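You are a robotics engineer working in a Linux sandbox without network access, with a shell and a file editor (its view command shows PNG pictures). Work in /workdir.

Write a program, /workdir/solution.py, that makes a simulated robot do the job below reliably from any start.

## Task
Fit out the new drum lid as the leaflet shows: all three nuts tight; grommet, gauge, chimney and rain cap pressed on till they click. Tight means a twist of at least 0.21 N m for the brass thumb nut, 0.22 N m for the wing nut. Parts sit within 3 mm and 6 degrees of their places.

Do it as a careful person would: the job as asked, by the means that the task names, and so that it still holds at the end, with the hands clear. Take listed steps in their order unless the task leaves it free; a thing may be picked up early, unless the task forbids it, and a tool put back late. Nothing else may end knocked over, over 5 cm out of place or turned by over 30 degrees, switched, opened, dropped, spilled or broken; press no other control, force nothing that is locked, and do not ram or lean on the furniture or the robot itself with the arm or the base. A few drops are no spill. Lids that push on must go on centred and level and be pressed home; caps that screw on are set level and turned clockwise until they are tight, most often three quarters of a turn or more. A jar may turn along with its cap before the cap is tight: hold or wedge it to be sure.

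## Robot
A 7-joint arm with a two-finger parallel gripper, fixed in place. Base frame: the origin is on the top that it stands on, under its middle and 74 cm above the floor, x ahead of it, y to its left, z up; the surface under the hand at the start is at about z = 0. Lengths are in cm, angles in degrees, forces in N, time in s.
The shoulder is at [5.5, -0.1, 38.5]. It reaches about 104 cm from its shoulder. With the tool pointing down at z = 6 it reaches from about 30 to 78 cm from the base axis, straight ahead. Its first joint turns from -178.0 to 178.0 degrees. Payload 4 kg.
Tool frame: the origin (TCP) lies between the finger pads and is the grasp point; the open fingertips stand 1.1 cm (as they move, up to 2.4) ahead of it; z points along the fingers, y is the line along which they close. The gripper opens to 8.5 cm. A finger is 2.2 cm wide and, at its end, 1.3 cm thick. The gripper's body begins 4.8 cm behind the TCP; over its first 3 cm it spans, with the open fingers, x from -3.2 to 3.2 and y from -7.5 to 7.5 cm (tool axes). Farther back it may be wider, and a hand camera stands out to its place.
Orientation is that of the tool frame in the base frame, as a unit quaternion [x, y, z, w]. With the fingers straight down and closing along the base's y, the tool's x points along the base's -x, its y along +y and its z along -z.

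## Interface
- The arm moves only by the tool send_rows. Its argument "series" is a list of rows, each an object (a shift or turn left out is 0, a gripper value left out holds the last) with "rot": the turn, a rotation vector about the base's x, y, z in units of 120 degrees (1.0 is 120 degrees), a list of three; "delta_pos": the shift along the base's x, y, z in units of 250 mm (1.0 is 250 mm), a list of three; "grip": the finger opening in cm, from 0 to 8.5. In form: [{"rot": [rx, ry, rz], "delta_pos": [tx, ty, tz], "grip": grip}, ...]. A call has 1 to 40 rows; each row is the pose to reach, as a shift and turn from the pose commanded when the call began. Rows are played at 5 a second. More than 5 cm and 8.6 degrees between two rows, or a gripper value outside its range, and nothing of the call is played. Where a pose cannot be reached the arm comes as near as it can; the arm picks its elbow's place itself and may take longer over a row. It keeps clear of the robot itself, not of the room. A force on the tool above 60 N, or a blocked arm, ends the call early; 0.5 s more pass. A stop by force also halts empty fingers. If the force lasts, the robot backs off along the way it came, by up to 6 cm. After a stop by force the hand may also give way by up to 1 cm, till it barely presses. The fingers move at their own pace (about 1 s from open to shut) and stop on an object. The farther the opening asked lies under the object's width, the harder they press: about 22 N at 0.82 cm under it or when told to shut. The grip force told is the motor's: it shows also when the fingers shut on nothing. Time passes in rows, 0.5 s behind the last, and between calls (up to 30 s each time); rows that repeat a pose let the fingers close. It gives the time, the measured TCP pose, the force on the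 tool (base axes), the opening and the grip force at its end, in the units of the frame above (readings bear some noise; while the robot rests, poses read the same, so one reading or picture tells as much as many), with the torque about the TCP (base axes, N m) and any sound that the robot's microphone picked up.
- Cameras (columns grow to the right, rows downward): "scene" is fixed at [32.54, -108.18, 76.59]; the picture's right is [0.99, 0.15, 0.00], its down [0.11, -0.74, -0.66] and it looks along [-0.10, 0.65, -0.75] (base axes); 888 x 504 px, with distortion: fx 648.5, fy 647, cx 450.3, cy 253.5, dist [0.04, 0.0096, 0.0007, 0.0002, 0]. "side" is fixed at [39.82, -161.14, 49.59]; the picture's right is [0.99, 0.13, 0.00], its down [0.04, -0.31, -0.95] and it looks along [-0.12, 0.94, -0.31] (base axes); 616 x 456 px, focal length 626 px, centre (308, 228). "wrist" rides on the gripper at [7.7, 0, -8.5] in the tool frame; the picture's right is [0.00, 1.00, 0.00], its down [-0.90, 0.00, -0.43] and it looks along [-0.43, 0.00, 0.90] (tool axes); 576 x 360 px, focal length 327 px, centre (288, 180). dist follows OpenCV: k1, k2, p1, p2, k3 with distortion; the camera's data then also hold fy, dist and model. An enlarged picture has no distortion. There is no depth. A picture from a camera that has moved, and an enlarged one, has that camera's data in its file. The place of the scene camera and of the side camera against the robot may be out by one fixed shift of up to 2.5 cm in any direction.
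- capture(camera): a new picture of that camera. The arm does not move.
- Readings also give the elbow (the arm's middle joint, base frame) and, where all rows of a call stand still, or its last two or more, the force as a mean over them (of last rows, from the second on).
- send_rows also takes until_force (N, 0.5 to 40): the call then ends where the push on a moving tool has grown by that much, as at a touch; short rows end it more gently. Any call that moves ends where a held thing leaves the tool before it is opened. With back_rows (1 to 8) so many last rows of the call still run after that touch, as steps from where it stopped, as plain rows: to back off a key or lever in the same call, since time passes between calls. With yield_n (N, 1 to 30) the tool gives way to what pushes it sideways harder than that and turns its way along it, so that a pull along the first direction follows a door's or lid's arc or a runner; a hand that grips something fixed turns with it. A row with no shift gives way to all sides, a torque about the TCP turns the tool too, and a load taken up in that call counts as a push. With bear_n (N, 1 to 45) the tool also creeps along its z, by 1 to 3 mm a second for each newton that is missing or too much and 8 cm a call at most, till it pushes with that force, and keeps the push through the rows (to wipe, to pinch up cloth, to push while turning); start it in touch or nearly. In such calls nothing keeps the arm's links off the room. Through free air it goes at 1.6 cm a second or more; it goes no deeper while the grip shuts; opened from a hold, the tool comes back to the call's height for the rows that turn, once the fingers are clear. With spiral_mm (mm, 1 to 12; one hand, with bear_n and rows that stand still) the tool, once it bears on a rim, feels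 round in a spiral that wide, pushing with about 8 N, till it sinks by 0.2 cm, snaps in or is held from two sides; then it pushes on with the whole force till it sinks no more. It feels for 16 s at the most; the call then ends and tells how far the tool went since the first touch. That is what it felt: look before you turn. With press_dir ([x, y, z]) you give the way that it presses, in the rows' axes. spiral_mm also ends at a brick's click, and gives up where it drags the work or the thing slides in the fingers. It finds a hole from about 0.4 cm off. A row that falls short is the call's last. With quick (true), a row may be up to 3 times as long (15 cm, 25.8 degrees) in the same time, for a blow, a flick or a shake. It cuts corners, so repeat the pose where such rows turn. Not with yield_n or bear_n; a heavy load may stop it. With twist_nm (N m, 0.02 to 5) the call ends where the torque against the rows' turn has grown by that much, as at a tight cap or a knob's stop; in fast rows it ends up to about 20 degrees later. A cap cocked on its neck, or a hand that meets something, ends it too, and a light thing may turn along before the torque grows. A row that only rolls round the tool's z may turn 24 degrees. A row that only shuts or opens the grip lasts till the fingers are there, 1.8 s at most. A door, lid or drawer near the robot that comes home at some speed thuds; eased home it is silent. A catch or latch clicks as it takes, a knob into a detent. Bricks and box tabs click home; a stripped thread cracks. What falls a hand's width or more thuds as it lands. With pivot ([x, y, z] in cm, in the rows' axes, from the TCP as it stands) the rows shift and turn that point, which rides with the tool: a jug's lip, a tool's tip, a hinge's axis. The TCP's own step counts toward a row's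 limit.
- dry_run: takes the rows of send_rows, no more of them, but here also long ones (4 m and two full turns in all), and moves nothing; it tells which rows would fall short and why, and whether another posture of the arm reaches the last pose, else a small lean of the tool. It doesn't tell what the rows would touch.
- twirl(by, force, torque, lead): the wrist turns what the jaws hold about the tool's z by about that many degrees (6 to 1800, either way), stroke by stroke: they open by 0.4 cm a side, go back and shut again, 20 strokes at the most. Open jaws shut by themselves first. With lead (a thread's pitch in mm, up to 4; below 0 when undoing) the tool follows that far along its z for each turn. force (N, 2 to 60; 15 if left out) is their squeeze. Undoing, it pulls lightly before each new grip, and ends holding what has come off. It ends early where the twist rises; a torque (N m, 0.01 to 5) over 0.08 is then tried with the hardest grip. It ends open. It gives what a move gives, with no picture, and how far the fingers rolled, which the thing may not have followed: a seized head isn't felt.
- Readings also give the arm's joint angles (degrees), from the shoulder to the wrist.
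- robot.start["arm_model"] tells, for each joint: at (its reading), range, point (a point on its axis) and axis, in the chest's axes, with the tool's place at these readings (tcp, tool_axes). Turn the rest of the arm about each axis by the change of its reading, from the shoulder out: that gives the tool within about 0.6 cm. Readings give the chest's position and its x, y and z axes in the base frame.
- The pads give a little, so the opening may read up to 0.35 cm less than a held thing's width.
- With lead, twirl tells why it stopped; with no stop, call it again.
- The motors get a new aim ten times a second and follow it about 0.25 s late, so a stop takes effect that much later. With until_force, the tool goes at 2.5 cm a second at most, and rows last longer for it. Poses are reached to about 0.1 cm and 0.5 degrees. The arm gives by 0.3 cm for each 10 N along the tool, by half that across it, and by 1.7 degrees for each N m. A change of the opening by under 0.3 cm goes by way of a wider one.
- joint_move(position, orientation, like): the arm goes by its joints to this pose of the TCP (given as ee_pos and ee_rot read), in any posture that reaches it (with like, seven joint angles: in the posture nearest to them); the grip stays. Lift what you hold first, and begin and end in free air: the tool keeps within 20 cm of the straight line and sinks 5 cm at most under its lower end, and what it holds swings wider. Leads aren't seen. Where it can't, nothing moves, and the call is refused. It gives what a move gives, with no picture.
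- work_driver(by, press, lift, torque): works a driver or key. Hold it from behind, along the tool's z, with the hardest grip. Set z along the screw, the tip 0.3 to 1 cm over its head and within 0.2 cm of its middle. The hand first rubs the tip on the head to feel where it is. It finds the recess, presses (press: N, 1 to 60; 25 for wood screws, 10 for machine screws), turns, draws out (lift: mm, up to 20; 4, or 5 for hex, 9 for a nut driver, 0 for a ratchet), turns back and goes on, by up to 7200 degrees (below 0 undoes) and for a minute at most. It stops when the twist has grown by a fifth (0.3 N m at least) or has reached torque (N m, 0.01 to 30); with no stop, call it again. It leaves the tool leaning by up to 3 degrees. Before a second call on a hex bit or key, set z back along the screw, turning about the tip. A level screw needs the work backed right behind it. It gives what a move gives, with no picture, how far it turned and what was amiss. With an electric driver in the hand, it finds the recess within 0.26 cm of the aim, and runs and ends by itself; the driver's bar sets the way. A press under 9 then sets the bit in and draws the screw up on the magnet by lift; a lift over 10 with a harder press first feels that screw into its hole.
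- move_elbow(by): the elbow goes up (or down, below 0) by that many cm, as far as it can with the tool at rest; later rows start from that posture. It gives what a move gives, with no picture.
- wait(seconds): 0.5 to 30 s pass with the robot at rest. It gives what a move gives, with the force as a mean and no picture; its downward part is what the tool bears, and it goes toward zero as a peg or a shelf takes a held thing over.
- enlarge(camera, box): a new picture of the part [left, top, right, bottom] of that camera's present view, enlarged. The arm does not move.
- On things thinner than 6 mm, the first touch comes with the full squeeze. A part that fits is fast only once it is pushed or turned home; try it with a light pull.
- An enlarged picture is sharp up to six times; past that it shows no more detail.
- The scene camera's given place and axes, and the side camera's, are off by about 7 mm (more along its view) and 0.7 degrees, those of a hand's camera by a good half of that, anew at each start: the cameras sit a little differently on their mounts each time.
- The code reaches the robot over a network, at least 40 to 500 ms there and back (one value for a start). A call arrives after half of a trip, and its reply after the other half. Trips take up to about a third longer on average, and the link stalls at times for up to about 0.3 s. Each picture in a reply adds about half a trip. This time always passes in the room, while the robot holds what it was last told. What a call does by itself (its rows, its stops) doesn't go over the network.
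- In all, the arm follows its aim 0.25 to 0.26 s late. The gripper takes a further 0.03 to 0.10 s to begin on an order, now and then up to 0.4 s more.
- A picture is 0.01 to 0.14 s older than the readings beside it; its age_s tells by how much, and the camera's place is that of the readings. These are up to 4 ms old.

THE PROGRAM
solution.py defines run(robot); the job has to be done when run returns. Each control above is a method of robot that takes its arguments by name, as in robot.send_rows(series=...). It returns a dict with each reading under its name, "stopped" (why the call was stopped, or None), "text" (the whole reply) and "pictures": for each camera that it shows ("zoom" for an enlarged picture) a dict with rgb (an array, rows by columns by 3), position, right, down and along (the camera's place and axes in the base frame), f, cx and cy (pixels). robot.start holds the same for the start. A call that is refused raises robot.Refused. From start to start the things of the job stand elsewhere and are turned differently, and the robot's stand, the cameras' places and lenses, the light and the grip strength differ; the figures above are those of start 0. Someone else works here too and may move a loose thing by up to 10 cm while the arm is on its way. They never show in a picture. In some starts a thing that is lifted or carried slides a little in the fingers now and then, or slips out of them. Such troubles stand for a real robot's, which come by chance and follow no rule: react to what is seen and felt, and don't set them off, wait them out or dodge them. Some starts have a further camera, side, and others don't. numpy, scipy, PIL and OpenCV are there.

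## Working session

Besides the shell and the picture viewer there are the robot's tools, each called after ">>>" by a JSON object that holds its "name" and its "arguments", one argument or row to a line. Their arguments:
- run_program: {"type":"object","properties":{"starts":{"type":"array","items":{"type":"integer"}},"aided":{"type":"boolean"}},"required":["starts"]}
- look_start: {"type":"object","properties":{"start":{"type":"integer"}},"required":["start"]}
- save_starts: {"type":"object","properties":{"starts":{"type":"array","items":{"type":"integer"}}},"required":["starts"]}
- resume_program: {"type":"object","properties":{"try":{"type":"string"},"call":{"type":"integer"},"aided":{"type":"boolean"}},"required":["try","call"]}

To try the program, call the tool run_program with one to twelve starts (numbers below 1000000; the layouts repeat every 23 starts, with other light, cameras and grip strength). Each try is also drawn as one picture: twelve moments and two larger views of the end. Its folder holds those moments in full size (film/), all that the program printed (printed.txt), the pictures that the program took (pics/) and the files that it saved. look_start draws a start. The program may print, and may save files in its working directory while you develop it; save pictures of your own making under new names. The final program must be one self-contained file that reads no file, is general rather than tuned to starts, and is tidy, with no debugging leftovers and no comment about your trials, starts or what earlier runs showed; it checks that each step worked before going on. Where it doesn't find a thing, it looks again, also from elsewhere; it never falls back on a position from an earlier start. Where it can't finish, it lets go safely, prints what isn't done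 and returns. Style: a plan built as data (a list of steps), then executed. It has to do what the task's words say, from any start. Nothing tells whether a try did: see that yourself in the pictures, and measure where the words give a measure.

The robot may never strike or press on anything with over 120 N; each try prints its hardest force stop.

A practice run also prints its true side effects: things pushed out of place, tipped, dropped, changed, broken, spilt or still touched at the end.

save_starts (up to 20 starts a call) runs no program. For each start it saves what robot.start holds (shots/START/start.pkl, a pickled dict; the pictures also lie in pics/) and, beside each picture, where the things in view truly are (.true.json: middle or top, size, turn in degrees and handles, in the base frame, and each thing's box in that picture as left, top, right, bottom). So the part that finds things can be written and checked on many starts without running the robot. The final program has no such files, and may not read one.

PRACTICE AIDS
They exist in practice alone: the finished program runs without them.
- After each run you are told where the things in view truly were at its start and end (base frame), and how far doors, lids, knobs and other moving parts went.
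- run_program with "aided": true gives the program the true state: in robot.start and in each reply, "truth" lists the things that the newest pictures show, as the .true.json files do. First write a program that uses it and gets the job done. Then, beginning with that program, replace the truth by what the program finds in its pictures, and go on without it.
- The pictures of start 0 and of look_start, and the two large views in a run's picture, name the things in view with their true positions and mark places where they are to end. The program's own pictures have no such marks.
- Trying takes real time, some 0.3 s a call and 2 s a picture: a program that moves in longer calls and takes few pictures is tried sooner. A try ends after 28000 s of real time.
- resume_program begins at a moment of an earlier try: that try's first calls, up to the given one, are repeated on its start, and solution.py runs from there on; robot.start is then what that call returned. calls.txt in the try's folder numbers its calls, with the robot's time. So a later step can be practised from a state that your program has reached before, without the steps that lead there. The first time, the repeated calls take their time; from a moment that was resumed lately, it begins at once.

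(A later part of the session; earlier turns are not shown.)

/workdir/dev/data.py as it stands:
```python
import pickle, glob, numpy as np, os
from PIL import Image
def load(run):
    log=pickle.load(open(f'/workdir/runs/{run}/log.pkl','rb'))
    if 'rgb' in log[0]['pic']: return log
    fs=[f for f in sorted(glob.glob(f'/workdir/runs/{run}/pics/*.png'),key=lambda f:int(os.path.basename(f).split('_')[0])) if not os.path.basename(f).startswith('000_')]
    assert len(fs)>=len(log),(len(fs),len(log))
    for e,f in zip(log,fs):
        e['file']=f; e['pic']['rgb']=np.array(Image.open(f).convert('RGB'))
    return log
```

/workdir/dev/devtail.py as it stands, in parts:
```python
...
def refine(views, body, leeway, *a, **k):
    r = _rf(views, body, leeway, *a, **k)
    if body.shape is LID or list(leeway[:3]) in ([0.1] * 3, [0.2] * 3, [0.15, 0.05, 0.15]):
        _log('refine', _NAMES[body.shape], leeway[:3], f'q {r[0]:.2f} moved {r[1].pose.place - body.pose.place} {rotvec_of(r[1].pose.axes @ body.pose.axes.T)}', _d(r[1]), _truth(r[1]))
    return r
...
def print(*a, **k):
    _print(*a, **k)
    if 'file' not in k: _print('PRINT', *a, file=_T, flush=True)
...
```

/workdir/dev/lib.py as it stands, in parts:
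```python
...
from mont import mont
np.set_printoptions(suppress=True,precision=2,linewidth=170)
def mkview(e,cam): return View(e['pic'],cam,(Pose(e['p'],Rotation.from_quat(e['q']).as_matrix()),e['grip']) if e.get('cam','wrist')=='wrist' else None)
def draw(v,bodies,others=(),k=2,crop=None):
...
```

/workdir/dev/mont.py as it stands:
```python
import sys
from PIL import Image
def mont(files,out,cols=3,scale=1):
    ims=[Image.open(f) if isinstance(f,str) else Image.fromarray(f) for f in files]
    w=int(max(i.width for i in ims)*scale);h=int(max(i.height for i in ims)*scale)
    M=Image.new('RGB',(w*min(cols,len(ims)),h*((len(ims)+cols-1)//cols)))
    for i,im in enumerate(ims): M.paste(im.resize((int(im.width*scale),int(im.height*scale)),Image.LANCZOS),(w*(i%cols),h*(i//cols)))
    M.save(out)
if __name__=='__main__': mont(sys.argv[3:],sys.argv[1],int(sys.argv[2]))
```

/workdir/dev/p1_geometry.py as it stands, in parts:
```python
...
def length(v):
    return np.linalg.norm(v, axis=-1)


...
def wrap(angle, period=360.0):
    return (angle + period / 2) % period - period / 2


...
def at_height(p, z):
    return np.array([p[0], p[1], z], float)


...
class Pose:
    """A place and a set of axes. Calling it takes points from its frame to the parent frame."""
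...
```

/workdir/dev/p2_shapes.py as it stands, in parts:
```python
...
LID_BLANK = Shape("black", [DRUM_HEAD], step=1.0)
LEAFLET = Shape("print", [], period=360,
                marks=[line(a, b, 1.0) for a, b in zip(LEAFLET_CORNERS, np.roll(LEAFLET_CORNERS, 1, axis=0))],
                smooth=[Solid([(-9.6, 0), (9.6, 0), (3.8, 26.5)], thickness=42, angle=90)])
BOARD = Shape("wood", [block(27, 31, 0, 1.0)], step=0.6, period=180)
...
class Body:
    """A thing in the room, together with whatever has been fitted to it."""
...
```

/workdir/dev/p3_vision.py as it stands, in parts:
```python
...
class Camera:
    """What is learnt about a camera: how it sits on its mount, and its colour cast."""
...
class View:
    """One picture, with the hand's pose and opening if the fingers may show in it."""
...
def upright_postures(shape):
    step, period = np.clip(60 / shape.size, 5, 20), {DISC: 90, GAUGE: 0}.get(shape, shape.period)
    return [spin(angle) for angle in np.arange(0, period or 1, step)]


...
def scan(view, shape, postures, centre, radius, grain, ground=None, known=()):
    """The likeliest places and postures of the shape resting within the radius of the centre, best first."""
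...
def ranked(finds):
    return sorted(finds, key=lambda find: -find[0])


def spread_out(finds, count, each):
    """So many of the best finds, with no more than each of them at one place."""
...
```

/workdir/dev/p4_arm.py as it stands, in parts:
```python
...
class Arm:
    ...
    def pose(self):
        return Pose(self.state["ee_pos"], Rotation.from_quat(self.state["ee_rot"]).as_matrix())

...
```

View /workdir/runs/026_start14/pics/000_scene.png

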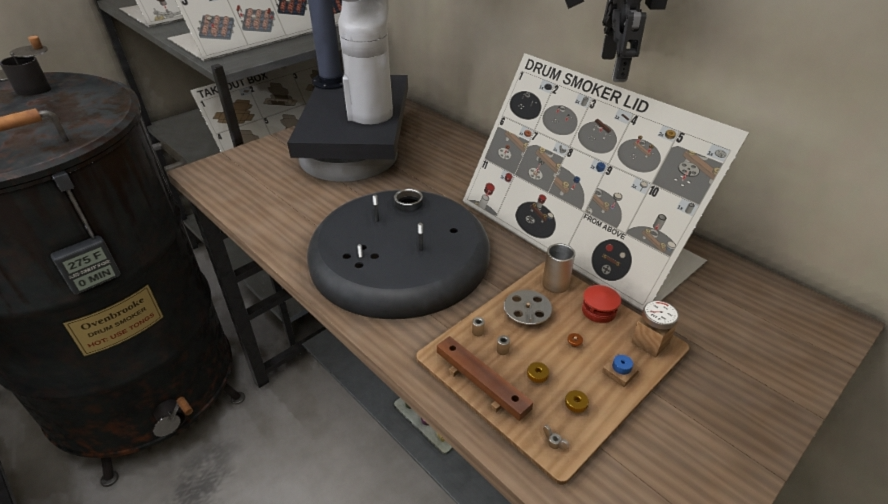

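```bash
cd /workdir/dev && cat > t55.py <<'EOF'
from lib import *
import json,glob,os
for s in sorted(map(int,os.listdir('/workdir/shots'))):
    if len(sys.argv)>1 and str(s) not in sys.argv[1:]: continue
    st=pickle.load(open(f'/workdir/shots/{s}/start.pkl','rb'))
    scene=View(st['pictures']['scene'],Camera())
    t0=time.time()
    L=scan(scene,LID_BLANK,[np.eye(3)],at_height(st['ee_pos'],0),60,0.5)
    lid=L[0]; hint=lid.pose.place
    board=scan(scene,BOARD,upright_postures(BOARD),hint,45,0.5)[0]
    leaf=scan(scene,LEAFLET,upright_postures(LEAFLET)[::2],hint,45,0.7)[0]
    T=json.load(open(f'/workdir/shots/{s}/pics/000_scene.true.json'))
    T=T if isinstance(T,list) else T.get('things',T)
    g=lambda n:[t for t in T if n in t['name']]
    def tc(n):
        t=g(n); 
        return (np.array(t[0].get('middle',t[0].get('centre')))[:2], t[0].get('turn',t[0].get('yaw'))) if t else None
    print(s,s%23,'hand',np.array(st['ee_pos']),'lid',lid.pose.place[:2],tc('drum lid'),'board',board.pose.place[:2],round(board.pose.yaw),'leaf',leaf.pose.place[:2],round(leaf.pose.yaw),tc('leaflet'),round(time.time()-t0,1),flush=True)
EOF
export OMP_NUM_THREADS=1; head -c 600 /workdir/shots/14/pics/000_scene.true.json; echo; python3 t55.py
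```

```text
{"time_s": 0.0, "things": [{"name": "new drum lid", "centre": [14.7, -34.5, 5.0], "size": [32.0, 32.0, 9.9], "yaw": -44.0, "tilt": 0, "foot_top_z": [0.0, 9.9], "box": [307, 189, 490, 319]}, {"name": "steel spacer", "centre": [28.3, -53.7, 2.2], "size": [1.8, 1.8, 2.4], "yaw": -45.0, "tilt": 0, "foot_top_z": [1.0, 3.4], "box": [472, 317, 485, 337]}, {"name": "steel spacer", "centre": [31.8, -57.3, 2.2], "size": [1.8, 1.8, 2.4], "yaw": -45.0, "tilt": 0, "foot_top_z": [1.0, 3.4], "box": [497, 335, 510, 355]}, {"name": "wooden handle bar", "centre": [28.6, -63.3, 2.8], "size": [15.6, 2.6, 1.6], "y
0 0 hand [ 14.85 -43.51  32.09] lid [ 12.27 -27.01] (array([ 13.8, -31.8]), -46.0) board [ 35.42 -57.71] 135 leaf [ 44.56 -17.1 ] -40 (array([ 44.4, -21.4]), -41.0) 17.5
1 1 hand [  4.04 -45.79  36.87] lid [ 13.36 -31.81] (array([ 13.9, -33.3]), -46.0) board [ 39.05 -56.49] 135 leaf [ 46.33 -21.48] -40 None 18.7
2 2 hand [ 46.07 -28.82  36.99] lid [ 17.01 -33.41] (array([ 14.6, -34.7]), -45.0) board [ 42.23 -56.1 ] 135 leaf [ 42.34 -14.81] -40 (array([ 37.5, -16.4]), -44.0) 13.3
3 3 hand [ 20.32 -37.59  34.34] lid [ 14.62 -31.37] (array([ 14.3, -31.7]), -44.0) board [ 40.31 -57.57] 135 leaf [ 45.18 -18.2 ] -40 (array([ 44. , -20.1]), -42.0) 19.8
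4 4 hand [ 44.56 -13.73  35.78] lid [ 15.41 -36.16] (array([ 14.8, -33.7]), -40.0) board [ 36.56 -63.35] 135 leaf [ 45.06 -25.13] -40 (array([ 46.3, -23.4]), -44.0) 12.0
5 5 hand [ 24.99 -46.15  32.06] lid [ 12.1  -32.23] (array([ 14.9, -32.6]), -49.0) board [ 36.76 -55.88] 135 leaf [ 41.91 -18.56] -50 (array([ 44.1, -19.8]), -48.0) 11.9
6 6 hand [ 46.66 -27.79  33.25] lid [ 13.89 -34.5 ] (array([ 14.5, -33.4]), -46.0) board [ 38.56 -57.66] 135 leaf [ 44.36 -20.81] -50 (array([ 44., -21.]), -46.0) 12.1
7 7 hand [ -4.72 -45.73  35.14] lid [ 18.62 -32.13] (array([ 15.5, -33.7]), -51.0) board [ 42.24 -56.26] 135 leaf [ 48.27 -17.31] -40 None 17.6
8 8 hand [ 51.02 -18.73  33.13] lid [ 16.2  -33.23] (array([ 15.1, -33.2]), -44.0) board [ 40.38 -56.9 ] 135 leaf [ 46.97 -22.27] -40 (array([ 47.6, -23. ]), -43.0) 12.9
9 9 hand [ 12.27 -49.49  35.85] lid [ 13.4  -30.85] (array([ 13.4, -31.6]), -44.0) board [ 39.62 -56.56] 135 leaf [ 44.48 -20.74] -50 None 22.8
11 11 hand [ 42.18 -25.4   29.84] lid [ 19.3  -33.72] (array([ 14.7, -32.4]), -47.0) board [ 36.44 -61.96] 135 leaf [ 46.95 -22.28] -50 (array([ 45.5, -22.1]), -48.0) 14.7
12 12 hand [ -3.03 -45.89  32.95] lid [ 16.65 -34.53] (array([ 14.9, -34.4]), -42.0) board [ 40.86 -57.23] 135 leaf [ 50.28 -23.07] -40 None 22.2
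13 13 hand [ 10.84 -46.32  36.85] lid [ 16.79 -32.18] (array([ 14.8, -32.8]), -46.0) board [ 40.91 -56.8 ] 135 leaf [ 43.83 -15.46] -40 None 18.3
14 14 hand [ 49.31 -22.83  30.64] lid [ 13.46 -31.64] (array([ 14.7, -34.5]), -44.0) board [ 38.65 -55.32] 135 leaf [ 51.88 -12.43] 130 (array([ 47.4, -26.6]), -46.0) 19.3
15 15 hand [ 34.26 -39.32  30.27] lid [ 17.23 -32.61] (array([ 14.5, -31.9]), -41.0) board [ 42.4  -58.28] 135 leaf [ 51.38 -22.01] -50 (array([ 47. , -22.4]), -44.0) 13.2
16 16 hand [ 35.74 -38.25  37.43] lid [ 13.8  -32.06] (array([ 14.8, -34.4]), -42.0) board [ 38.96 -55.21] 135 leaf [ 43.  -15.3] -40 (array([ 42.9, -18.4]), -44.0) 17.6
35 12 hand [  9.48 -40.9   36.34] lid [ 15.18 -33.64] (array([ 14.9, -34.4]), -42.0) board [ 40.37 -56.82] 135 leaf [ 49.97 -22.91] -40 None 19.3
36 13 hand [ 17.95 -42.75  30.11] lid [ 14.85 -31.38] (array([ 14.8, -32.8]), -46.0) board [ 39.52 -56.56] 135 leaf [ 41.64 -14.  ] -40 (array([ 41.3, -17. ]), -45.0) 17.9
37 14 hand [ 32.19 -42.78  30.2 ] lid [ 15.65 -33.48] (array([ 14.7, -34.5]), -44.0) board [ 40.33 -55.63] 135 leaf [ 49.81 -25.29] -50 (array([ 47.4, -26.6]), -46.0) 12.4
38 15 hand [ 40.03 -30.22  31.12] lid [ 13.4  -31.76] (array([ 14.5, -31.9]), -41.0) board [ 38.55 -57.42] 135 leaf [ 46.89 -21.28] -40 (array([ 47. , -22.4]), -44.0) 16.4
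39 16 hand [ 41.4  -20.06  26.97] lid [ 13.34 -34.6 ] (array([ 14.8, -34.4]), -42.0) board [ 38.54 -57.78] 135 leaf [ 42.73 -17.8 ] -40 (array([ 42.9, -18.4]), -44.0) 19.3
58 12 hand [ 45.43 -29.8   36.5 ] lid [ 14.71 -34.96] (array([ 14.9, -34.4]), -42.0) board [ 39.88 -59.12] 135 leaf [ 50.09 -25.  ] -40 (array([ 49., -25.]), -44.0) 17.0
59 13 hand [ 25.91 -37.99  34.48] lid [ 14.55 -32.36] (array([ 14.8, -32.8]), -46.0) board [ 39.27 -56.57] 135 leaf [ 41.66 -14.95] -40 (array([ 41.3, -17. ]), -45.0) 20.8
60 14 hand [ -2.4 -42.   35.2] lid [ 14.82 -33.99] (array([ 14.7, -34.5]), -44.0) board [ 39.94 -56.59] 135 leaf [ 48.25 -24.97] -40 None 16.4
61 15 hand [  1.76 -45.95  28.55] lid [ 12.31 -28.75] (array([ 14.5, -31.9]), -41.0) board [ 37.94 -55.88] 135 leaf [ 46.39 -19.16] -40 None 16.8
62 16 hand [ 26.35 -37.68  33.66] lid [ 15.47 -31.46] (array([ 14.8, -34.4]), -42.0) board [ 39.65 -54.64] 135 leaf [ 44.19 -14.07] -40 (array([ 42.9, -18.4]), -44.0) 20.0
81 12 hand [ 44.59 -23.45  26.67] lid [ 21.87 -33.78] (array([ 14.9, -34.4]), -42.0) board [ 39.99 -56.94] 135 leaf [ 47.87 -24.55] -40 (array([ 49., -25.]), -44.0) 12.8
82 13 hand [ 16.11 -48.73  35.42] lid [ 15.59 -31.66] (array([ 14.8, -32.8]), -46.0) board [ 36.24 -60.37] 135 leaf [ 42.76 -15.5 ] -50 None 13.9
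83 14 hand [ 18.2  -46.45  28.88] lid [ 13.01 -30.35] (array([ 14.7, -34.5]), -44.0) board [ 35.19 -55.05] 50 leaf [ 47.21 -21.35] -40 (array([ 47.4, -26.6]), -46.0) 20.2
84 15 hand [  2.28 -45.92  27.45] lid [ 13.1  -28.07] (array([ 14.5, -31.9]), -41.0) board [ 39.27 -55.25] 135 leaf [ 47.23 -19.37] -40 None 17.2
85 16 hand [ 51.05 -18.63  33.11] lid [ 16.22 -35.16] (array([ 14.8, -34.4]), -42.0) board [ 40.38 -58.32] 135 leaf [ 52.83 -12.25] 140 (array([ 42.9, -18.4]), -44.0) 11.9
```

>>> {"name": "save_starts", "arguments": {
  "starts": [230,231,232,233,234,235,236,237,238,239,241,242,243,244,245,246,253,254,255,256]
}}

```text
shots/230: start.pkl, pics/000_scene.true.json, pics/000_wrist.true.json, pics/000_side.true.json
shots/231: start.pkl, pics/000_scene.true.json, pics/000_wrist.true.json, pics/000_side.true.json
shots/232: start.pkl, pics/000_scene.true.json, pics/000_wrist.true.json, pics/000_side.true.json
shots/233: start.pkl, pics/000_scene.true.json, pics/000_wrist.true.json, pics/000_side.true.json
shots/234: start.pkl, pics/000_scene.true.json, pics/000_wrist.true.json, pics/000_side.true.json
shots/235: start.pkl, pics/000_scene.true.json, pics/000_wrist.true.json, pics/000_side.true.json
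shots/236: start.pkl, pics/000_scene.true.json, pics/000_wrist.true.json, pics/000_side.true.json
shots/237: start.pkl, pics/000_scene.true.json, pics/000_wrist.true.json, pics/000_side.true.json
shots/238: start.pkl, pics/000_scene.true.json, pics/000_wrist.true.json, pics/000_side.true.json
shots/239: start.pkl, pics/000_scene.true.json, pics/000_wrist.true.json, pics/000_side.true.json
shots/241: start.pkl, pics/000_scene.true.json, pics/000_wrist.true.json, pics/000_side.true.json
shots/242: start.pkl, pics/000_scene.true.json, pics/000_wrist.true.json, pics/000_side.true.json
shots/243: start.pkl, pics/000_scene.true.json, pics/000_wrist.true.json, pics/000_side.true.json
shots/244: start.pkl, pics/000_scene.true.json, pics/000_wrist.true.json, pics/000_side.true.json
shots/245: start.pkl, pics/000_scene.true.json, pics/000_wrist.true.json, pics/000_side.true.json
shots/246: start.pkl, pics/000_scene.true.json, pics/000_wrist.true.json, pics/000_side.true.json
shots/253: start.pkl, pics/000_scene.true.json, pics/000_wrist.true.json, pics/000_side.true.json
shots/254: start.pkl, pics/000_scene.true.json, pics/000_wrist.true.json, pics/000_side.true.json
shots/255: start.pkl, pics/000_scene.true.json, pics/000_wrist.true.json, pics/000_side.true.json
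shots/256: start.pkl, pics/000_scene.true.json, pics/000_wrist.true.json, pics/000_side.true.json
```

>>> {"name": "save_starts", "arguments": {
  "starts": [257,258,259,260,261,262,264,265,266,267,268,269,276,277,278,279,280,281,282,283]
}}

```text
shots/257: start.pkl, pics/000_scene.true.json, pics/000_wrist.true.json, pics/000_side.true.json
shots/258: start.pkl, pics/000_scene.true.json, pics/000_wrist.true.json, pics/000_side.true.json
shots/259: start.pkl, pics/000_scene.true.json, pics/000_wrist.true.json, pics/000_side.true.json
shots/260: start.pkl, pics/000_scene.true.json, pics/000_wrist.true.json, pics/000_side.true.json
shots/261: start.pkl, pics/000_scene.true.json, pics/000_wrist.true.json, pics/000_side.true.json
shots/262: start.pkl, pics/000_scene.true.json, pics/000_wrist.true.json, pics/000_side.true.json
shots/264: start.pkl, pics/000_scene.true.json, pics/000_wrist.true.json, pics/000_side.true.json
shots/265: start.pkl, pics/000_scene.true.json, pics/000_wrist.true.json, pics/000_side.true.json
shots/266: start.pkl, pics/000_scene.true.json, pics/000_wrist.true.json, pics/000_side.true.json
shots/267: start.pkl, pics/000_scene.true.json, pics/000_wrist.true.json, pics/000_side.true.json
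shots/268: start.pkl, pics/000_scene.true.json, pics/000_wrist.true.json, pics/000_side.true.json
shots/269: start.pkl, pics/000_scene.true.json, pics/000_wrist.true.json, pics/000_side.true.json
shots/276: start.pkl, pics/000_scene.true.json, pics/000_wrist.true.json, pics/000_side.true.json
shots/277: start.pkl, pics/000_scene.true.json, pics/000_wrist.true.json, pics/000_side.true.json
shots/278: start.pkl, pics/000_scene.true.json, pics/000_wrist.true.json, pics/000_side.true.json
shots/279: start.pkl, pics/000_scene.true.json, pics/000_wrist.true.json, pics/000_side.true.json
shots/280: start.pkl, pics/000_scene.true.json, pics/000_wrist.true.json, pics/000_side.true.json
shots/281: start.pkl, pics/000_scene.true.json, pics/000_wrist.true.json, pics/000_side.true.json
shots/282: start.pkl, pics/000_scene.true.json, pics/000_wrist.true.json, pics/000_side.true.json
shots/283: start.pkl, pics/000_scene.true.json, pics/000_wrist.true.json, pics/000_side.true.json
```

>>> {"name": "save_starts", "arguments": {
  "starts": [284,285,287,288,289,290,291,292,299,300,301,302,303,304,305,306,307,308,310,311]
}}

```text
shots/284: start.pkl, pics/000_scene.true.json, pics/000_wrist.true.json, pics/000_side.true.json
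shots/285: start.pkl, pics/000_scene.true.json, pics/000_wrist.true.json, pics/000_side.true.json
shots/287: start.pkl, pics/000_scene.true.json, pics/000_wrist.true.json, pics/000_side.true.json
shots/288: start.pkl, pics/000_scene.true.json, pics/000_wrist.true.json, pics/000_side.true.json
shots/289: start.pkl, pics/000_scene.true.json, pics/000_wrist.true.json, pics/000_side.true.json
shots/290: start.pkl, pics/000_scene.true.json, pics/000_wrist.true.json, pics/000_side.true.json
shots/291: start.pkl, pics/000_scene.true.json, pics/000_wrist.true.json, pics/000_side.true.json
shots/292: start.pkl, pics/000_scene.true.json, pics/000_wrist.true.json, pics/000_side.true.json
shots/299: start.pkl, pics/000_scene.true.json, pics/000_wrist.true.json, pics/000_side.true.json
shots/300: start.pkl, pics/000_scene.true.json, pics/000_wrist.true.json, pics/000_side.true.json
shots/301: start.pkl, pics/000_scene.true.json, pics/000_wrist.true.json, pics/000_side.true.json
shots/302: start.pkl, pics/000_scene.true.json, pics/000_wrist.true.json, pics/000_side.true.json
shots/303: start.pkl, pics/000_scene.true.json, pics/000_wrist.true.json, pics/000_side.true.json
shots/304: start.pkl, pics/000_scene.true.json, pics/000_wrist.true.json, pics/000_side.true.json
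shots/305: start.pkl, pics/000_scene.true.json, pics/000_wrist.true.json, pics/000_side.true.json
shots/306: start.pkl, pics/000_scene.true.json, pics/000_wrist.true.json, pics/000_side.true.json
shots/307: start.pkl, pics/000_scene.true.json, pics/000_wrist.true.json, pics/000_side.true.json
shots/308: start.pkl, pics/000_scene.true.json, pics/000_wrist.true.json, pics/000_side.true.json
shots/310: start.pkl, pics/000_scene.true.json, pics/000_wrist.true.json, pics/000_side.true.json
shots/311: start.pkl, pics/000_scene.true.json, pics/000_wrist.true.json, pics/000_side.true.json
```

```bash
cd /workdir/dev && cat > t56.py <<'EOF'
# cache scene scans
from lib import *
import json,glob,os
S=sorted(map(int,os.listdir('/workdir/shots')))[int(sys.argv[1])::2]
os.makedirs('/tmp/sc',exist_ok=True)
for s in S:
    st=pickle.load(open(f'/workdir/shots/{s}/start.pkl','rb'))
    scene=View(st['pictures']['scene'],Camera())
    L=scan(scene,LID_BLANK,[np.eye(3)],at_height(st['ee_pos'],0),60,0.5)
    hint=L[0].pose.place
    B=scan(scene,BOARD,upright_postures(BOARD),hint,45,0.5)
    F=scan(scene,LEAFLET,upright_postures(LEAFLET)[::2],hint,45,0.7)
    pickle.dump([[(b.pose.place,b.pose.axes) for b in X] for X in (L,B,F)],open(f'/tmp/sc/{s}.pkl','wb'))
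EOF
export OMP_NUM_THREADS=1; (timeout 570 python3 t56.py 0 & timeout 570 python3 t56.py 1; wait); ls /tmp/sc | wc -l; ls /workdir/shots | wc -l
```

```text
63
91
```

```bash
cd /workdir/dev && sed -i "s|    st=pickle.load(open(f'/workdir/shots/{s}/start.pkl','rb'))|    if os.path.exists(f'/tmp/sc/{s}.pkl'): continue\n&|" t56.py && export OMP_NUM_THREADS=1; (timeout 570 python3 t56.py 0 & timeout 570 python3 t56.py 1; wait); ls /tmp/sc | wc -l
cat > t57.py <<'EOF'
from lib import *
import json,glob,os
TR={}
S=sorted(map(int,os.listdir('/workdir/shots')))
for s in S:
    for f in glob.glob(f'/workdir/shots/{s}/pics/*.true.json'):
        for t in json.load(open(f))['things']:
            for n in ('drum lid','leaflet','hardware board'):
                if n in t['name'] and (n!='leaflet' or t['name']=='leaflet'): TR.setdefault(s%23,{})[n]=(np.array(t['centre'][:2]),t['yaw'])
pickle.dump(TR,open('/tmp/TR.pkl','wb'))
for k in sorted(TR): print(k,TR[k])
EOF
python3 t57.py
```

```text
91
0 {'drum lid': (array([ 13.8, -31.8]), -46.0), 'hardware board': (array([ 39.2, -56.9]), -45.0), 'leaflet': (array([ 44.4, -21.4]), -41.0)}
1 {'drum lid': (array([ 13.9, -33.3]), -46.0), 'leaflet': (array([ 45.7, -24.7]), -46.0), 'hardware board': (array([ 39.2, -56.9]), -45.0)}
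2 {'drum lid': (array([ 14.6, -34.7]), -45.0), 'leaflet': (array([ 37.5, -16.4]), -44.0), 'hardware board': (array([ 39.2, -56.9]), -45.0)}
3 {'drum lid': (array([ 14.3, -31.7]), -44.0), 'leaflet': (array([ 44. , -20.1]), -42.0), 'hardware board': (array([ 39.2, -56.9]), -45.0)}
4 {'drum lid': (array([ 14.8, -33.7]), -40.0), 'leaflet': (array([ 46.3, -23.4]), -44.0), 'hardware board': (array([ 39.2, -56.9]), -45.0)}
5 {'drum lid': (array([ 14.9, -32.6]), -49.0), 'hardware board': (array([ 39.2, -56.9]), -45.0), 'leaflet': (array([ 44.1, -19.8]), -48.0)}
6 {'drum lid': (array([ 14.5, -33.4]), -46.0), 'leaflet': (array([ 44., -21.]), -46.0), 'hardware board': (array([ 39.2, -56.9]), -45.0)}
7 {'drum lid': (array([ 15.5, -33.7]), -51.0), 'leaflet': (array([ 44.7, -20.1]), -45.0), 'hardware board': (array([ 39.2, -56.9]), -45.0)}
8 {'drum lid': (array([ 15.1, -33.2]), -44.0), 'leaflet': (array([ 47.6, -23. ]), -43.0), 'hardware board': (array([ 39.2, -56.9]), -45.0)}
9 {'drum lid': (array([ 13.4, -31.6]), -44.0), 'leaflet': (array([ 43.9, -20.3]), -49.0), 'hardware board': (array([ 39.2, -56.9]), -45.0)}
11 {'drum lid': (array([ 14.7, -32.4]), -47.0), 'leaflet': (array([ 45.5, -22.1]), -48.0), 'hardware board': (array([ 39.2, -56.9]), -45.0)}
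12 {'drum lid': (array([ 14.9, -34.4]), -42.0), 'leaflet': (array([ 49. , -24.9]), -44.0), 'hardware board': (array([ 39.5, -57.5]), -44.0)}
13 {'drum lid': (array([ 14.8, -32.8]), -46.0), 'hardware board': (array([ 39.2, -56.9]), -45.0), 'leaflet': (array([ 41.3, -16.9]), -45.0)}
14 {'drum lid': (array([ 14.7, -34.5]), -44.0), 'leaflet': (array([ 47.4, -26.6]), -46.0), 'hardware board': (array([ 39.2, -56.9]), -45.0)}
15 {'drum lid': (array([ 14.5, -31.9]), -41.0), 'leaflet': (array([ 47. , -22.4]), -44.0), 'hardware board': (array([ 39.2, -56.9]), -45.0)}
16 {'drum lid': (array([ 14.8, -34.4]), -42.0), 'leaflet': (array([ 42.9, -18.4]), -44.0), 'hardware board': (array([ 39.2, -56.9]), -45.0)}
```

```bash
cd /workdir/dev && cat > t58.py <<'EOF'
from lib import *
import json,glob,os
TR=pickle.load(open('/tmp/TR.pkl','rb'))
S=sorted(map(int,os.listdir('/workdir/shots')))[int(sys.argv[1])::2]
for s in S:
    st=pickle.load(open(f'/workdir/shots/{s}/start.pkl','rb'))
    scene=View(st['pictures']['scene'],Camera())
    C=pickle.load(open(f'/tmp/sc/{s}.pkl','rb')); out=f'{s:3d}'; t0=time.time()
    for X,shape,n in zip(C,(LID_BLANK,BOARD,LEAFLET),('drum lid','hardware board','leaflet')):
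        G=[Body(shape,Pose(*p)) for p in X]; c,y=TR[s%23][n]
        G2=[b for _,b in spread_out([(-i,b) for i,b in enumerate(G)],10,2)]
        fits=ranked([refine([scene],g,[2,2,1.5,0,0,5 if shape.period else 0],windows=(2.5,1.6,1.0,0.6,0.4)) for g in G2])
        good=lambda b: length(b.pose.place[:2]-c)<6 and (not shape.period or abs(wrap(b.pose.yaw-y,shape.period))<8)
        q,b=fits[0]
        rival=max([q2 for q2,b2 in fits if length(b2.pose.place-b.pose.place)>3 or abs(wrap(b2.pose.yaw-b.pose.yaw,shape.period or 1))>5]+[0])
        out+=f' | {"  " if good(G[0]) else "s!"} {"  " if good(b) else "R!"} q {q:.2f}/{rival:.2f} d {b.pose.place-at_height(c,0)} {wrap(b.pose.yaw-y,shape.period or 1):.0f}'
    print(out,round(time.time()-t0,1),flush=True)
EOF
sed -i 's/precision=2/precision=2/' lib.py; export OMP_NUM_THREADS=1; (python3 t58.py 0 > /tmp/a.txt & python3 t58.py 1 > /tmp/b.txt; wait); sort -n /tmp/a.txt /tmp/b.txt | sed -E 's/([0-9]\.[0-9])[0-9]( +|\])/\1\2/g' | tr -s ' '
```

```text
 0 | q 0.43/0.2 d [-0.4 1.2 2.9] 0 | q 0.31/0.3 d [-3.6 -2.0 2.1] 3 | R! q 0.98/0.4 d [ 0.6 24.1 0.0] -108 0.9
 1 | q 0.40/0.2 d [-0.0 0.0 1.3 ] 0 | q 0.40/0.3 d [-0.2 0.4 0.3] -1 | R! q 0.54/0.3 d [ 3.4 13.2 -0.1] 179 1.0
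 2 | q 0.25/0.1 d [1. 0.7 1.4] 0 | q 0.60/0.5 d [2.6 1.1 0.3] -0 | R! q 0.60/0.5 d [11.9 7.6 0.4 ] 180 1.0
 3 | q 0.42/0.1 d [ 1.2 -2.1 1.9] 0 | q 0.42/0.2 d [ 1.4 -1.9 1.7] 0 | R! q 0.52/0.5 d [ 3.1 14.0 0.1] -180 1.0
 4 | q 0.28/0.1 d [-0.6 -2.1 1.2] 0 | s! R! q 0.49/0.2 d [-4.3 -5.8 1.2] 1 | R! q 0.59/0.5 d [10.1 2.3 0.0] -180 1.0
 5 | q 0.32/0.1 d [-2.7 0.5 0.1] 0 | q 0.54/0.3 d [-2. 0.6 -0.6] 1 | R! q 0.56/0.4 d [ 5.1 5.0 -0.0] -180 0.9
 6 | q 0.31/0.2 d [-0.6 -0.8 0.2] 0 | q 0.52/0.4 d [-0.0 -0.9 -0.4] 0 | R! q 0.55/0.5 d [7.7 3.4 0.1] 179 0.9
 7 | q 0.43/0.1 d [ 3.1 -0.2 1.3] 0 | q 0.64/0.4 d [ 3.2 -0.1 1.1] -0 | q 0.59/0.4 d [ 3.5 -0.3 1.8] -0 0.8
 8 | q 0.35/0.1 d [0.0 0.1 1. ] 0 | q 0.63/0.5 d [0.6 0.2 0.7] 1 | R! q 0.84/0.3 d [ 4.0 10.8 0.0] -179 0.8
 9 | q 0.37/0.1 d [ 0.4 -0.7 1.2] 0 | q 0.31/0.2 d [ 0.6 -0.3 0.8] 1 | q 0.46/0.3 d [ 0.8 -0.6 1.1] 0 0.9
 11 | R! q 0.21/0.1 d [ 26.2 -24.6 -0. ] 0 | q 0.60/0.4 d [-3.6 -4.1 0.8 ] 0 | q 0.43/0.3 d [-0.8 0.2 1.4] 0 0.8
 12 | q 0.40/0.2 d [ 1.2 0.6 -0.5] 0 | q 0.56/0.3 d [ 1.3 1. -0.6] -0 | R! q 0.37/0.3 d [ 7.8 1.7 -0.9] 113 1.2
 13 | q 0.45/0.2 d [1.7 0.0 0.5] 0 | q 0.40/0.3 d [ 1.8 0.8 -0.7] -0 | q 0.55/0.5 d [ 2.2 -0.4 0.8] -0 0.7
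 14 | q 0.41/0.2 d [-0.9 0.6 1.8] 0 | q 0.32/0.2 d [-0.8 0.8 1.3 ] -1 | s! R! q 0.56/0.3 d [ 4.2 14.2 -0.0] 179 0.9
 15 | q 0.31/0.1 d [1.3 0.0 1.5 ] 0 | q 0.53/0.4 d [1.1 0.1 1.8] 0 | R! q 0.58/0.3 d [8.6 8.1 0.2] -180 0.8
 16 | q 0.43/0.1 d [-0.6 1.0 0.9] 0 | q 0.38/0.2 d [-0.4 1.6 0.2] 0 | q 0.52/0.3 d [-0.2 1.0 1.2] 0 0.9
 35 | q 0.37/0.1 d [ 0.2 -0.0 0.7] 0 | q 0.45/0.2 d [0.3 0.3 0.2] -0 | q 0.60/0.5 d [ 0.2 -0.8 1.5] -0 0.8
 36 | q 0.40/0.1 d [ 0.4 -0.1 1.1] 0 | q 0.58/0.3 d [ 0.6 -0.0 0.9] 0 | R! q 0.53/0.3 d [-12.9 33.8 1.5] -43 0.9
 37 | q 0.41/0.2 d [1. 1.2 0.2] 0 | q 0.60/0.5 d [ 1.8 1.0 -0.6] -0 | R! q 0.56/0.5 d [9.5 5.8 0.0] 179 0.8
 38 | q 0.44/0.2 d [-0.4 -1.3 1.9] 0 | q 0.59/0.5 d [-0.5 -1.0 0.9] -0 | q 0.22/0.2 d [ 0.0 -1.5 2.3] 1 0.9
 39 | q 0.35/0.2 d [-0.9 -1.5 1.3] 0 | R! q 0.43/0.3 d [-4.2 -4.9 1.0] 0 | q 0.58/0.3 d [-0.4 -2.8 2.1] -0 1.0
 58 | q 0.37/0.2 d [ 0.1 -2.1 1.4 ] 0 | q 0.43/0.2 d [ 0.2 -1.7 0.8] -1 | q 0.53/0.3 d [ 0.5 -2.3 1.4] 0 1.1
 59 | q 0.39/0.2 d [-0.1 -0.3 0.6] 0 | q 0.27/0.2 d [0.5 0.2 0.4] -1 | q 0.61/0.3 d [-0.0 -0.6 1.3] 1 1.2
 60 | q 0.45/0.1 d [ 0.0 -0.7 1. ] 0 | q 0.44/0.3 d [ 0.4 0.4 -0.2 ] 1 | R! q 0.50/0.2 d [ 2.4 12.0 -0.1] -180 0.9
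 61 | q 0.48/0.2 d [-0.4 -1.3 3.8] 0 | q 0.39/0.3 d [-0.4 -0.5 2.8] 0 | R! q 0.31/0.3 d [ 2.2 -0.3 -1.0] -15 0.8
 62 | q 0.44/0.2 d [0.8 2.2 0.5] 0 | q 0.61/0.4 d [0.8 2.2 0.3] -0 | q 0.64/0.2 d [1.4 0.6 2.1 ] -0 0.9
 81 | s! R! q 0.26/0.1 d [81.3 9.3 1.5] 0 | q 0.56/0.5 d [ 0.6 0.4 -0.3] -1 | R! q 0.50/0.3 d [16.9 1.5 -0.0] 96 0.8
 82 | q 0.38/0.1 d [-0.6 0.6 1.3] 0 | q 0.48/0.4 d [-1.9 -3.9 -0.8] -0 | R! q 0.68/0.6 d [ 0.7 15.3 0.0] 180 0.8
 83 | q 0.41/0.1 d [-1.6 0.9 2.3] 0 | s! R! q 0.29/0.2 d [-59.4 44.7 0.5] 70 | R! q 0.34/0.2 d [15.6 13.2 -1.7] 103 1.1
 84 | q 0.46/0.2 d [0.2 0.3 3.0] 0 | q 0.41/0.2 d [0.3 1.1 2.0] 1 | R! q 0.49/0.4 d [-0.6 18.8 0.4] 179 0.9
 85 | q 0.38/0.1 d [-0.1 0.0 1.8] 0 | q 0.57/0.4 d [-0.2 -0.3 1.7] -1 | s! R! q 0.94/0.5 d [10.8 4.6 0.3] 180 1.1
230 | q 0.48/0.2 d [-0.0 1.6 2.3] 0 | q 0.53/0.3 d [-0.0 2.1 1.2] 0 | R! q 0.54/0.4 d [ 3.7 12.8 0.0] 179 0.7
231 | q 0.45/0.1 d [-0.5 1.8 1.0] 0 | q 0.50/0.2 d [-0.5 2.0 0.6] 0 | R! q 0.50/0.3 d [6.3 9.2 0.2] 180 1.0
232 | q 0.44/0.2 d [-0.4 0.0 0.9 ] 0 | q 0.45/0.2 d [-0.2 0.7 0.0] 0 | q 0.53/0.4 d [-0.0 -0.1 1.0] 1 0.9
233 | q 0.41/0.2 d [1.2 0.7 0.0] 0 | q 0.74/0.4 d [ 1.1 0.7 -0.0] 0 | q 0.53/0.2 d [1.6 0.5 0.4 ] -0 0.7
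234 | q 0.37/0.2 d [ 0.5 -0.6 0.1] 0 | q 0.38/0.2 d [ 1.0 0.1 -0.2] 0 | q 0.46/0.3 d [ 0.9 -0.0 0.1] 1 1.0
235 | s! R! q 0.17/0.1 d [61.2 39.0 -3.1] 0 | q 0.44/0.2 d [-1.9 -2.7 1.9] -1 | R! q 0.60/0.4 d [14.3 5.4 0.0] -179 0.7
236 | q 0.39/0.1 d [-0.0 0.4 1.1] 0 | q 0.70/0.5 d [0.3 0.4 0.5] -0 | R! q 0.54/0.5 d [ 9.6 5.5 -0.0] 180 1.1
237 | q 0.44/0.1 d [ 0.9 -0.4 1.6] 0 | q 0.67/0.4 d [ 0.8 -0.3 1.1 ] -0 | R! q 0.53/0.3 d [-1.2 16.1 0.5] -180 0.8
238 | q 0.32/0.2 d [-1.3 -0.5 2.1] 0 | R! q 0.51/0.3 d [ 8.0 -5.4 -6.5] 90 | q 0.46/0.4 d [ 3.9 1.6 -2.2] 0 1.1
239 | q 0.30/0.2 d [-1.6 0.7 0.0] 0 | q 0.59/0.3 d [-1.1 0.5 -0.5] 0 | R! q 0.44/0.4 d [11.6 1.7 -0.4] 108 0.8
241 | q 0.47/0.1 d [0.4 0.5 0.9] 0 | q 0.55/0.4 d [0.3 0.5 0.5] -1 | q 0.46/0.2 d [ 0.8 -0.3 1.6] -1 1.0
242 | q 0.44/0.1 d [1.4 0.1 1.1] 0 | q 0.61/0.3 d [ 1.1 -0.0 0.9] -1 | q 0.54/0.4 d [ 2.1 -0.1 2.2] -0 0.8
243 | q 0.45/0.2 d [ 1.2 -1.1 0.9] 0 | q 0.51/0.3 d [ 1.2 -1.0 0.5] -0 | R! q 0.55/0.5 d [ 4.0 10.6 0.0] -180 0.9
244 | q 0.38/0.2 d [-0.3 -1.0 0.8] 0 | q 0.34/0.2 d [ 0.2 -0.0 0.2] 0 | q 0.46/0.3 d [-0.1 -1.5 1.8] -0 1.2
245 | q 0.44/0.2 d [-0.6 -1.4 1.1] 0 | R! q 0.40/0.4 d [ -8.0 -11.9 -0.1] -73 | R! q 0.48/0.4 d [ 8.1 -0.1 -0.3] 115 1.0
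246 | q 0.41/0.2 d [ 1.1 -0.0 0.7 ] 0 | q 0.59/0.4 d [1.3 0.1 0.6] 0 | q 0.54/0.3 d [1.4 0.2 0.8] 0 1.3
253 | q 0.36/0.1 d [1.1 0.7 0.0] 0 | q 0.60/0.5 d [ 1.6 0.9 -0.2] 1 | R! q 0.43/0.3 d [16.6 2.6 -0.3] 95 1.1
254 | q 0.39/0.2 d [ 1.0 -1.6 0.2] 0 | q 0.42/0.2 d [ 1.4 -0.8 -0.5] -0 | q 0.53/0.4 d [ 1.8 -1.1 1.0] 0 0.9
255 | q 0.32/0.1 d [-0.7 -0.5 1.3] 0 | s! q 0.55/0.3 d [-3.8 -4.2 0.9] -1 | s! q 0.51/0.3 d [ 0.4 -0.2 1.6] 0 1.0
256 | q 0.44/0.2 d [-1.1 0.5 0.0] 0 | q 0.52/0.2 d [-0.4 1.3 -0.2] 1 | q 0.60/0.5 d [-1.2 0.1 1.2] 0 1.0
257 | q 0.40/0.2 d [-0.9 -0.2 1.7] 0 | q 0.38/0.3 d [-3.9 -3.2 1.5 ] 1 | q 0.31/0.2 d [-0.2 2.8 -0.9] 2 1.2
258 | q 0.40/0.2 d [0.1 0.6 0.2] 0 | q 0.35/0.2 d [ 0.2 1.4 -0.4] 0 | R! q 0.56/0.5 d [6.1 7.9 0.2] -179 0.9
259 | q 0.44/0.2 d [-0.0 0.4 0.8] 0 | q 0.62/0.5 d [0.3 0.2 1.1] -0 | q 0.29/0.2 d [0.6 1.4 0.8] 2 1.1
260 | q 0.37/0.1 d [-0.7 0.8 0.1] 0 | q 0.57/0.5 d [ 0.2 0.7 -0.9] -0 | q 0.60/0.5 d [-1.8 0.3 1.3] -0 0.8
261 | q 0.40/0.2 d [-1.2 -0.9 1.2] 0 | q 0.62/0.4 d [-0.9 -0.7 1.2] 0 | q 0.49/0.4 d [-0.9 -1. 1.7] 1 1.0
262 | q 0.33/0.1 d [-1.3 0.4 0.6] 0 | q 0.40/0.2 d [-1.3 0.4 0.2] -1 | R! q 0.50/0.5 d [5.4 7.9 0.0] 180 1.0
264 | q 0.42/0.2 d [-1.3 1.3 0.8] 0 | q 0.44/0.2 d [-1.2 2.1 -0.0] 0 | q 0.52/0.4 d [-0.8 1.2 0.9] 0 0.8
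265 | q 0.41/0.2 d [-0.8 0.1 0.7] 0 | R! q 0.30/0.2 d [-7.0 -2.8 -0.1] -89 | R! q 0.49/0.4 d [ 1.5 13.8 0.0] -179 1.3
266 | q 0.44/0.1 d [0.1 0.1 2.4] 0 | q 0.60/0.3 d [0.1 0.3 1.7] -0 | q 0.38/0.3 d [ 0.8 1.0 -0.7] -3 0.9
267 | q 0.36/0.1 d [-1.3 -0.9 1.2] 0 | q 0.46/0.2 d [-1.3 -0.7 0.5] -0 | R! q 0.69/0.5 d [ 1.8 17.6 -0.1 ] -107 1.0
268 | q 0.45/0.2 d [0.2 0.9 1.2] 0 | q 0.47/0.4 d [0.7 1.7 0.6] 1 | R! q 0.60/0.4 d [ 3.9 14.4 -0.3] -180 1.1
269 | q 0.41/0.1 d [ 1.5 -0.6 1.8] 0 | q 0.34/0.2 d [ 1.6 -0.0 1.3 ] 1 | q 0.47/0.3 d [2.1 0.1 1.8] -0 1.1
276 | q 0.35/0.2 d [-0.6 -2.1 0.0] 0 | q 0.62/0.2 d [-0.3 -1.9 -0.0] 0 | R! q 0.55/0.5 d [ 3.9 6.2 -0.0] -179 0.9
277 | q 0.37/0.2 d [ 1.2 -0.2 0.9] 0 | q 0.53/0.4 d [ 1.7 -0.7 0.0] -1 | R! q 0.57/0.3 d [11.5 4.0 0.0] 179 0.9
278 | q 0.37/0.1 d [ 2.2 1.3 -0.0] 0 | q 0.62/0.2 d [ 1.9 1.0 -0.2] -1 | q 0.60/0.4 d [2.7 0.2 0.7] -1 1.0
279 | q 0.46/0.1 d [-0.5 -1.0 2.2] 0 | q 0.38/0.2 d [-0.5 0.2 1.1] 1 | R! q 0.44/0.3 d [-11.1 4.3 -2.9] 132 0.8
280 | q 0.34/0.2 d [-0.8 -0.0 -0.5] 0 | q 0.32/0.2 d [-0.7 0.1 -0.5] 0 | R! q 0.37/0.3 d [ 3.8 8.5 -3.6] 121 1.0
281 | q 0.45/0.1 d [-0.2 1.6 1.1] 0 | q 0.37/0.3 d [0.0 1.7 1.3] -1 | R! q 0.58/0.5 d [ 6.2 10.7 0.1] -180 0.8
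282 | q 0.31/0.1 d [-0.9 0.1 0.7] 0 | q 0.71/0.6 d [-0.4 -0.0 0.2] 0 | R! q 0.35/0.2 d [0.1 3.1 0.4] -123 0.8
283 | q 0.47/0.2 d [-0.4 0.9 0.1] 0 | q 0.71/0.2 d [-0.5 0.7 -0.0] -1 | R! q 0.49/0.4 d [ 1.8 10.8 0.6] 180 1.2
284 | q 0.35/0.2 d [-1.4 -0.8 1.6] 0 | s! R! q 0.56/0.2 d [-4.6 -5.0 0.7] -1 | q 0.50/0.3 d [-0.4 -0.6 1.8] -1 0.8
285 | q 0.35/0.1 d [-0.0 1.0 0.3] 0 | q 0.53/0.4 d [ 2.6 2.9 -0.5] 1 | R! q 0.57/0.3 d [8.5 5.3 0.0] 179 0.9
287 | q 0.42/0.1 d [0.7 1.1 2.4 ] 0 | q 0.28/0.2 d [0.8 1.5 1.8] 0 | R! q 0.55/0.5 d [-0.5 21.8 0.3 ] 180 1.0
288 | q 0.42/0.1 d [ 1.0 -0.1 0.7] 0 | q 0.52/0.3 d [1.1 0.0 0.5] -0 | R! q 0.54/0.4 d [ 4.0 11.7 -0.3] -179 1.0
289 | q 0.38/0.2 d [0.5 0.4 1.6 ] 0 | q 0.38/0.3 d [0.4 0.3 1.2 ] -1 | q 0.49/0.3 d [ 0.6 -1.1 2.7] -1 1.0
290 | q 0.42/0.2 d [-1.7 -1.2 1.1] 0 | q 0.56/0.3 d [-1.6 -0.9 0.5] 0 | R! q 0.51/0.4 d [ 1.5 10.1 0.0] 180 0.8
291 | q 0.40/0.2 d [-1.4 -1.0 0.0] 0 | q 0.48/0.2 d [-0.9 -0.6 0.0] 1 | q 0.60/0.4 d [-1.2 -1.9 1.5] 0 1.1
292 | q 0.26/0.1 d [-1.3 -1.0 -0.1] 0 | q 0.56/0.3 d [-1.0 -1.5 -0.9] -0 | R! q 0.35/0.2 d [-1.4 -7.0 0.5] -137 0.8
299 | q 0.48/0.2 d [-1.6 0. 1.3] 0 | q 0.49/0.2 d [-1.6 0.3 0.4] 0 | R! q 0.58/0.5 d [ 2.3 10.6 0.0] 180 0.8
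300 | q 0.46/0.2 d [-0.5 -0.8 -0.1] 0 | q 0.45/0.2 d [-0.3 -0.1 -1.3] -0 | R! q 0.54/0.4 d [2.5 8.5 0.2] -180 0.7
301 | q 0.42/0.1 d [0.2 0.7 1.4] 0 | q 0.55/0.4 d [0.7 0.6 0.6] -0 | s! q 0.28/0.2 d [1.2 1.5 0.9] 2 0.8
302 | q 0.42/0.2 d [-1.9 -0.2 0.5] 0 | q 0.67/0.2 d [-1.4 0.2 0.5 ] 1 | R! q 0.55/0.5 d [ 1.1 11.4 -0.1] -179 0.9
303 | q 0.44/0.1 d [1.3 0.2 4.0] 0 | s! q 0.42/0.3 d [-3.0 -1.7 2.0] 0 | s! R! q 0.35/0.3 d [-4.3 11.2 -1.3] -14 0.8
304 | q 0.42/0.1 d [1.8 1.9 2.1 ] 0 | q 0.49/0.4 d [-1.4 -1.8 1.0] -1 | s! R! q 0.85/0.7 d [ 3.1 18.4 -0.1] 180 0.8
305 | q 0.45/0.2 d [ 1.1 -0.0 2.7] 0 | q 0.48/0.3 d [0.8 0.4 1.7] -0 | R! q 0.50/0.4 d [-1.3 19.9 0.7 ] 179 0.9
306 | q 0.46/0.2 d [0.7 0.8 0.8 ] 0 | q 0.69/0.2 d [0.8 0.8 0.7 ] 0 | R! q 0.35/0.3 d [-8.1 15.7 -2.4] 134 0.9
307 | q 0.44/0.2 d [-1.0 -0.0 0.2] 0 | q 0.44/0.3 d [-0.6 0.6 -0.4] 1 | R! q 0.58/0.5 d [ 2.1 10.0 0.0] -179 0.8
308 | q 0.37/0.1 d [-1.6 0.6 2.1] 0 | q 0.54/0.4 d [-1.6 1.0 2.4] 1 | R! q 0.58/0.3 d [9.5 6.3 0.1] -179 0.9
310 | q 0.45/0.1 d [-0.5 -0.2 1.8 ] 0 | q 0.62/0.3 d [-0.4 -0.0 1.5 ] 0 | q 0.52/0.4 d [-0.4 -0.2 2.2] -0 0.9
311 | q 0.46/0.2 d [-0.6 -0.3 1.1] 0 | q 0.42/0.3 d [-0.3 0.4 0.4 ] 0 | q 0.53/0.2 d [-0.4 -0.1 1.4] 1 0.8
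```

```bash
cd /workdir/dev && cat > t59.py <<'EOF'
from lib import *
ims=[]
for s in map(int,sys.argv[1:]):
    st=pickle.load(open(f'/workdir/shots/{s}/start.pkl','rb'))
    scene=View(st['pictures']['scene'],Camera())
    C=pickle.load(open(f'/tmp/sc/{s}.pkl','rb'))
    B=[Body(shape,Pose(*X[0])) for X,shape in zip(C,(LID_BLANK,BOARD,LEAFLET))]
    im=draw(scene,B,k=1); im=cv2.resize(im,(660,int(660*im.shape[0]/im.shape[1]))); cv2.putText(im,str(s),(5,25),0,1,(255,255,0),2)
    ims.append(cv2.copyMakeBorder(im,0,max(0,400-im.shape[0]),0,0,0)[:400])
rows=[np.hstack(ims[i:i+3]) for i in range(0,len(ims),3)]
cv2.imwrite('/tmp/m.png',np.vstack(rows)[...,::-1])
EOF
python3 t59.py 81 235 11 303 83 255 301 304 4
```

```text
(no output)
```

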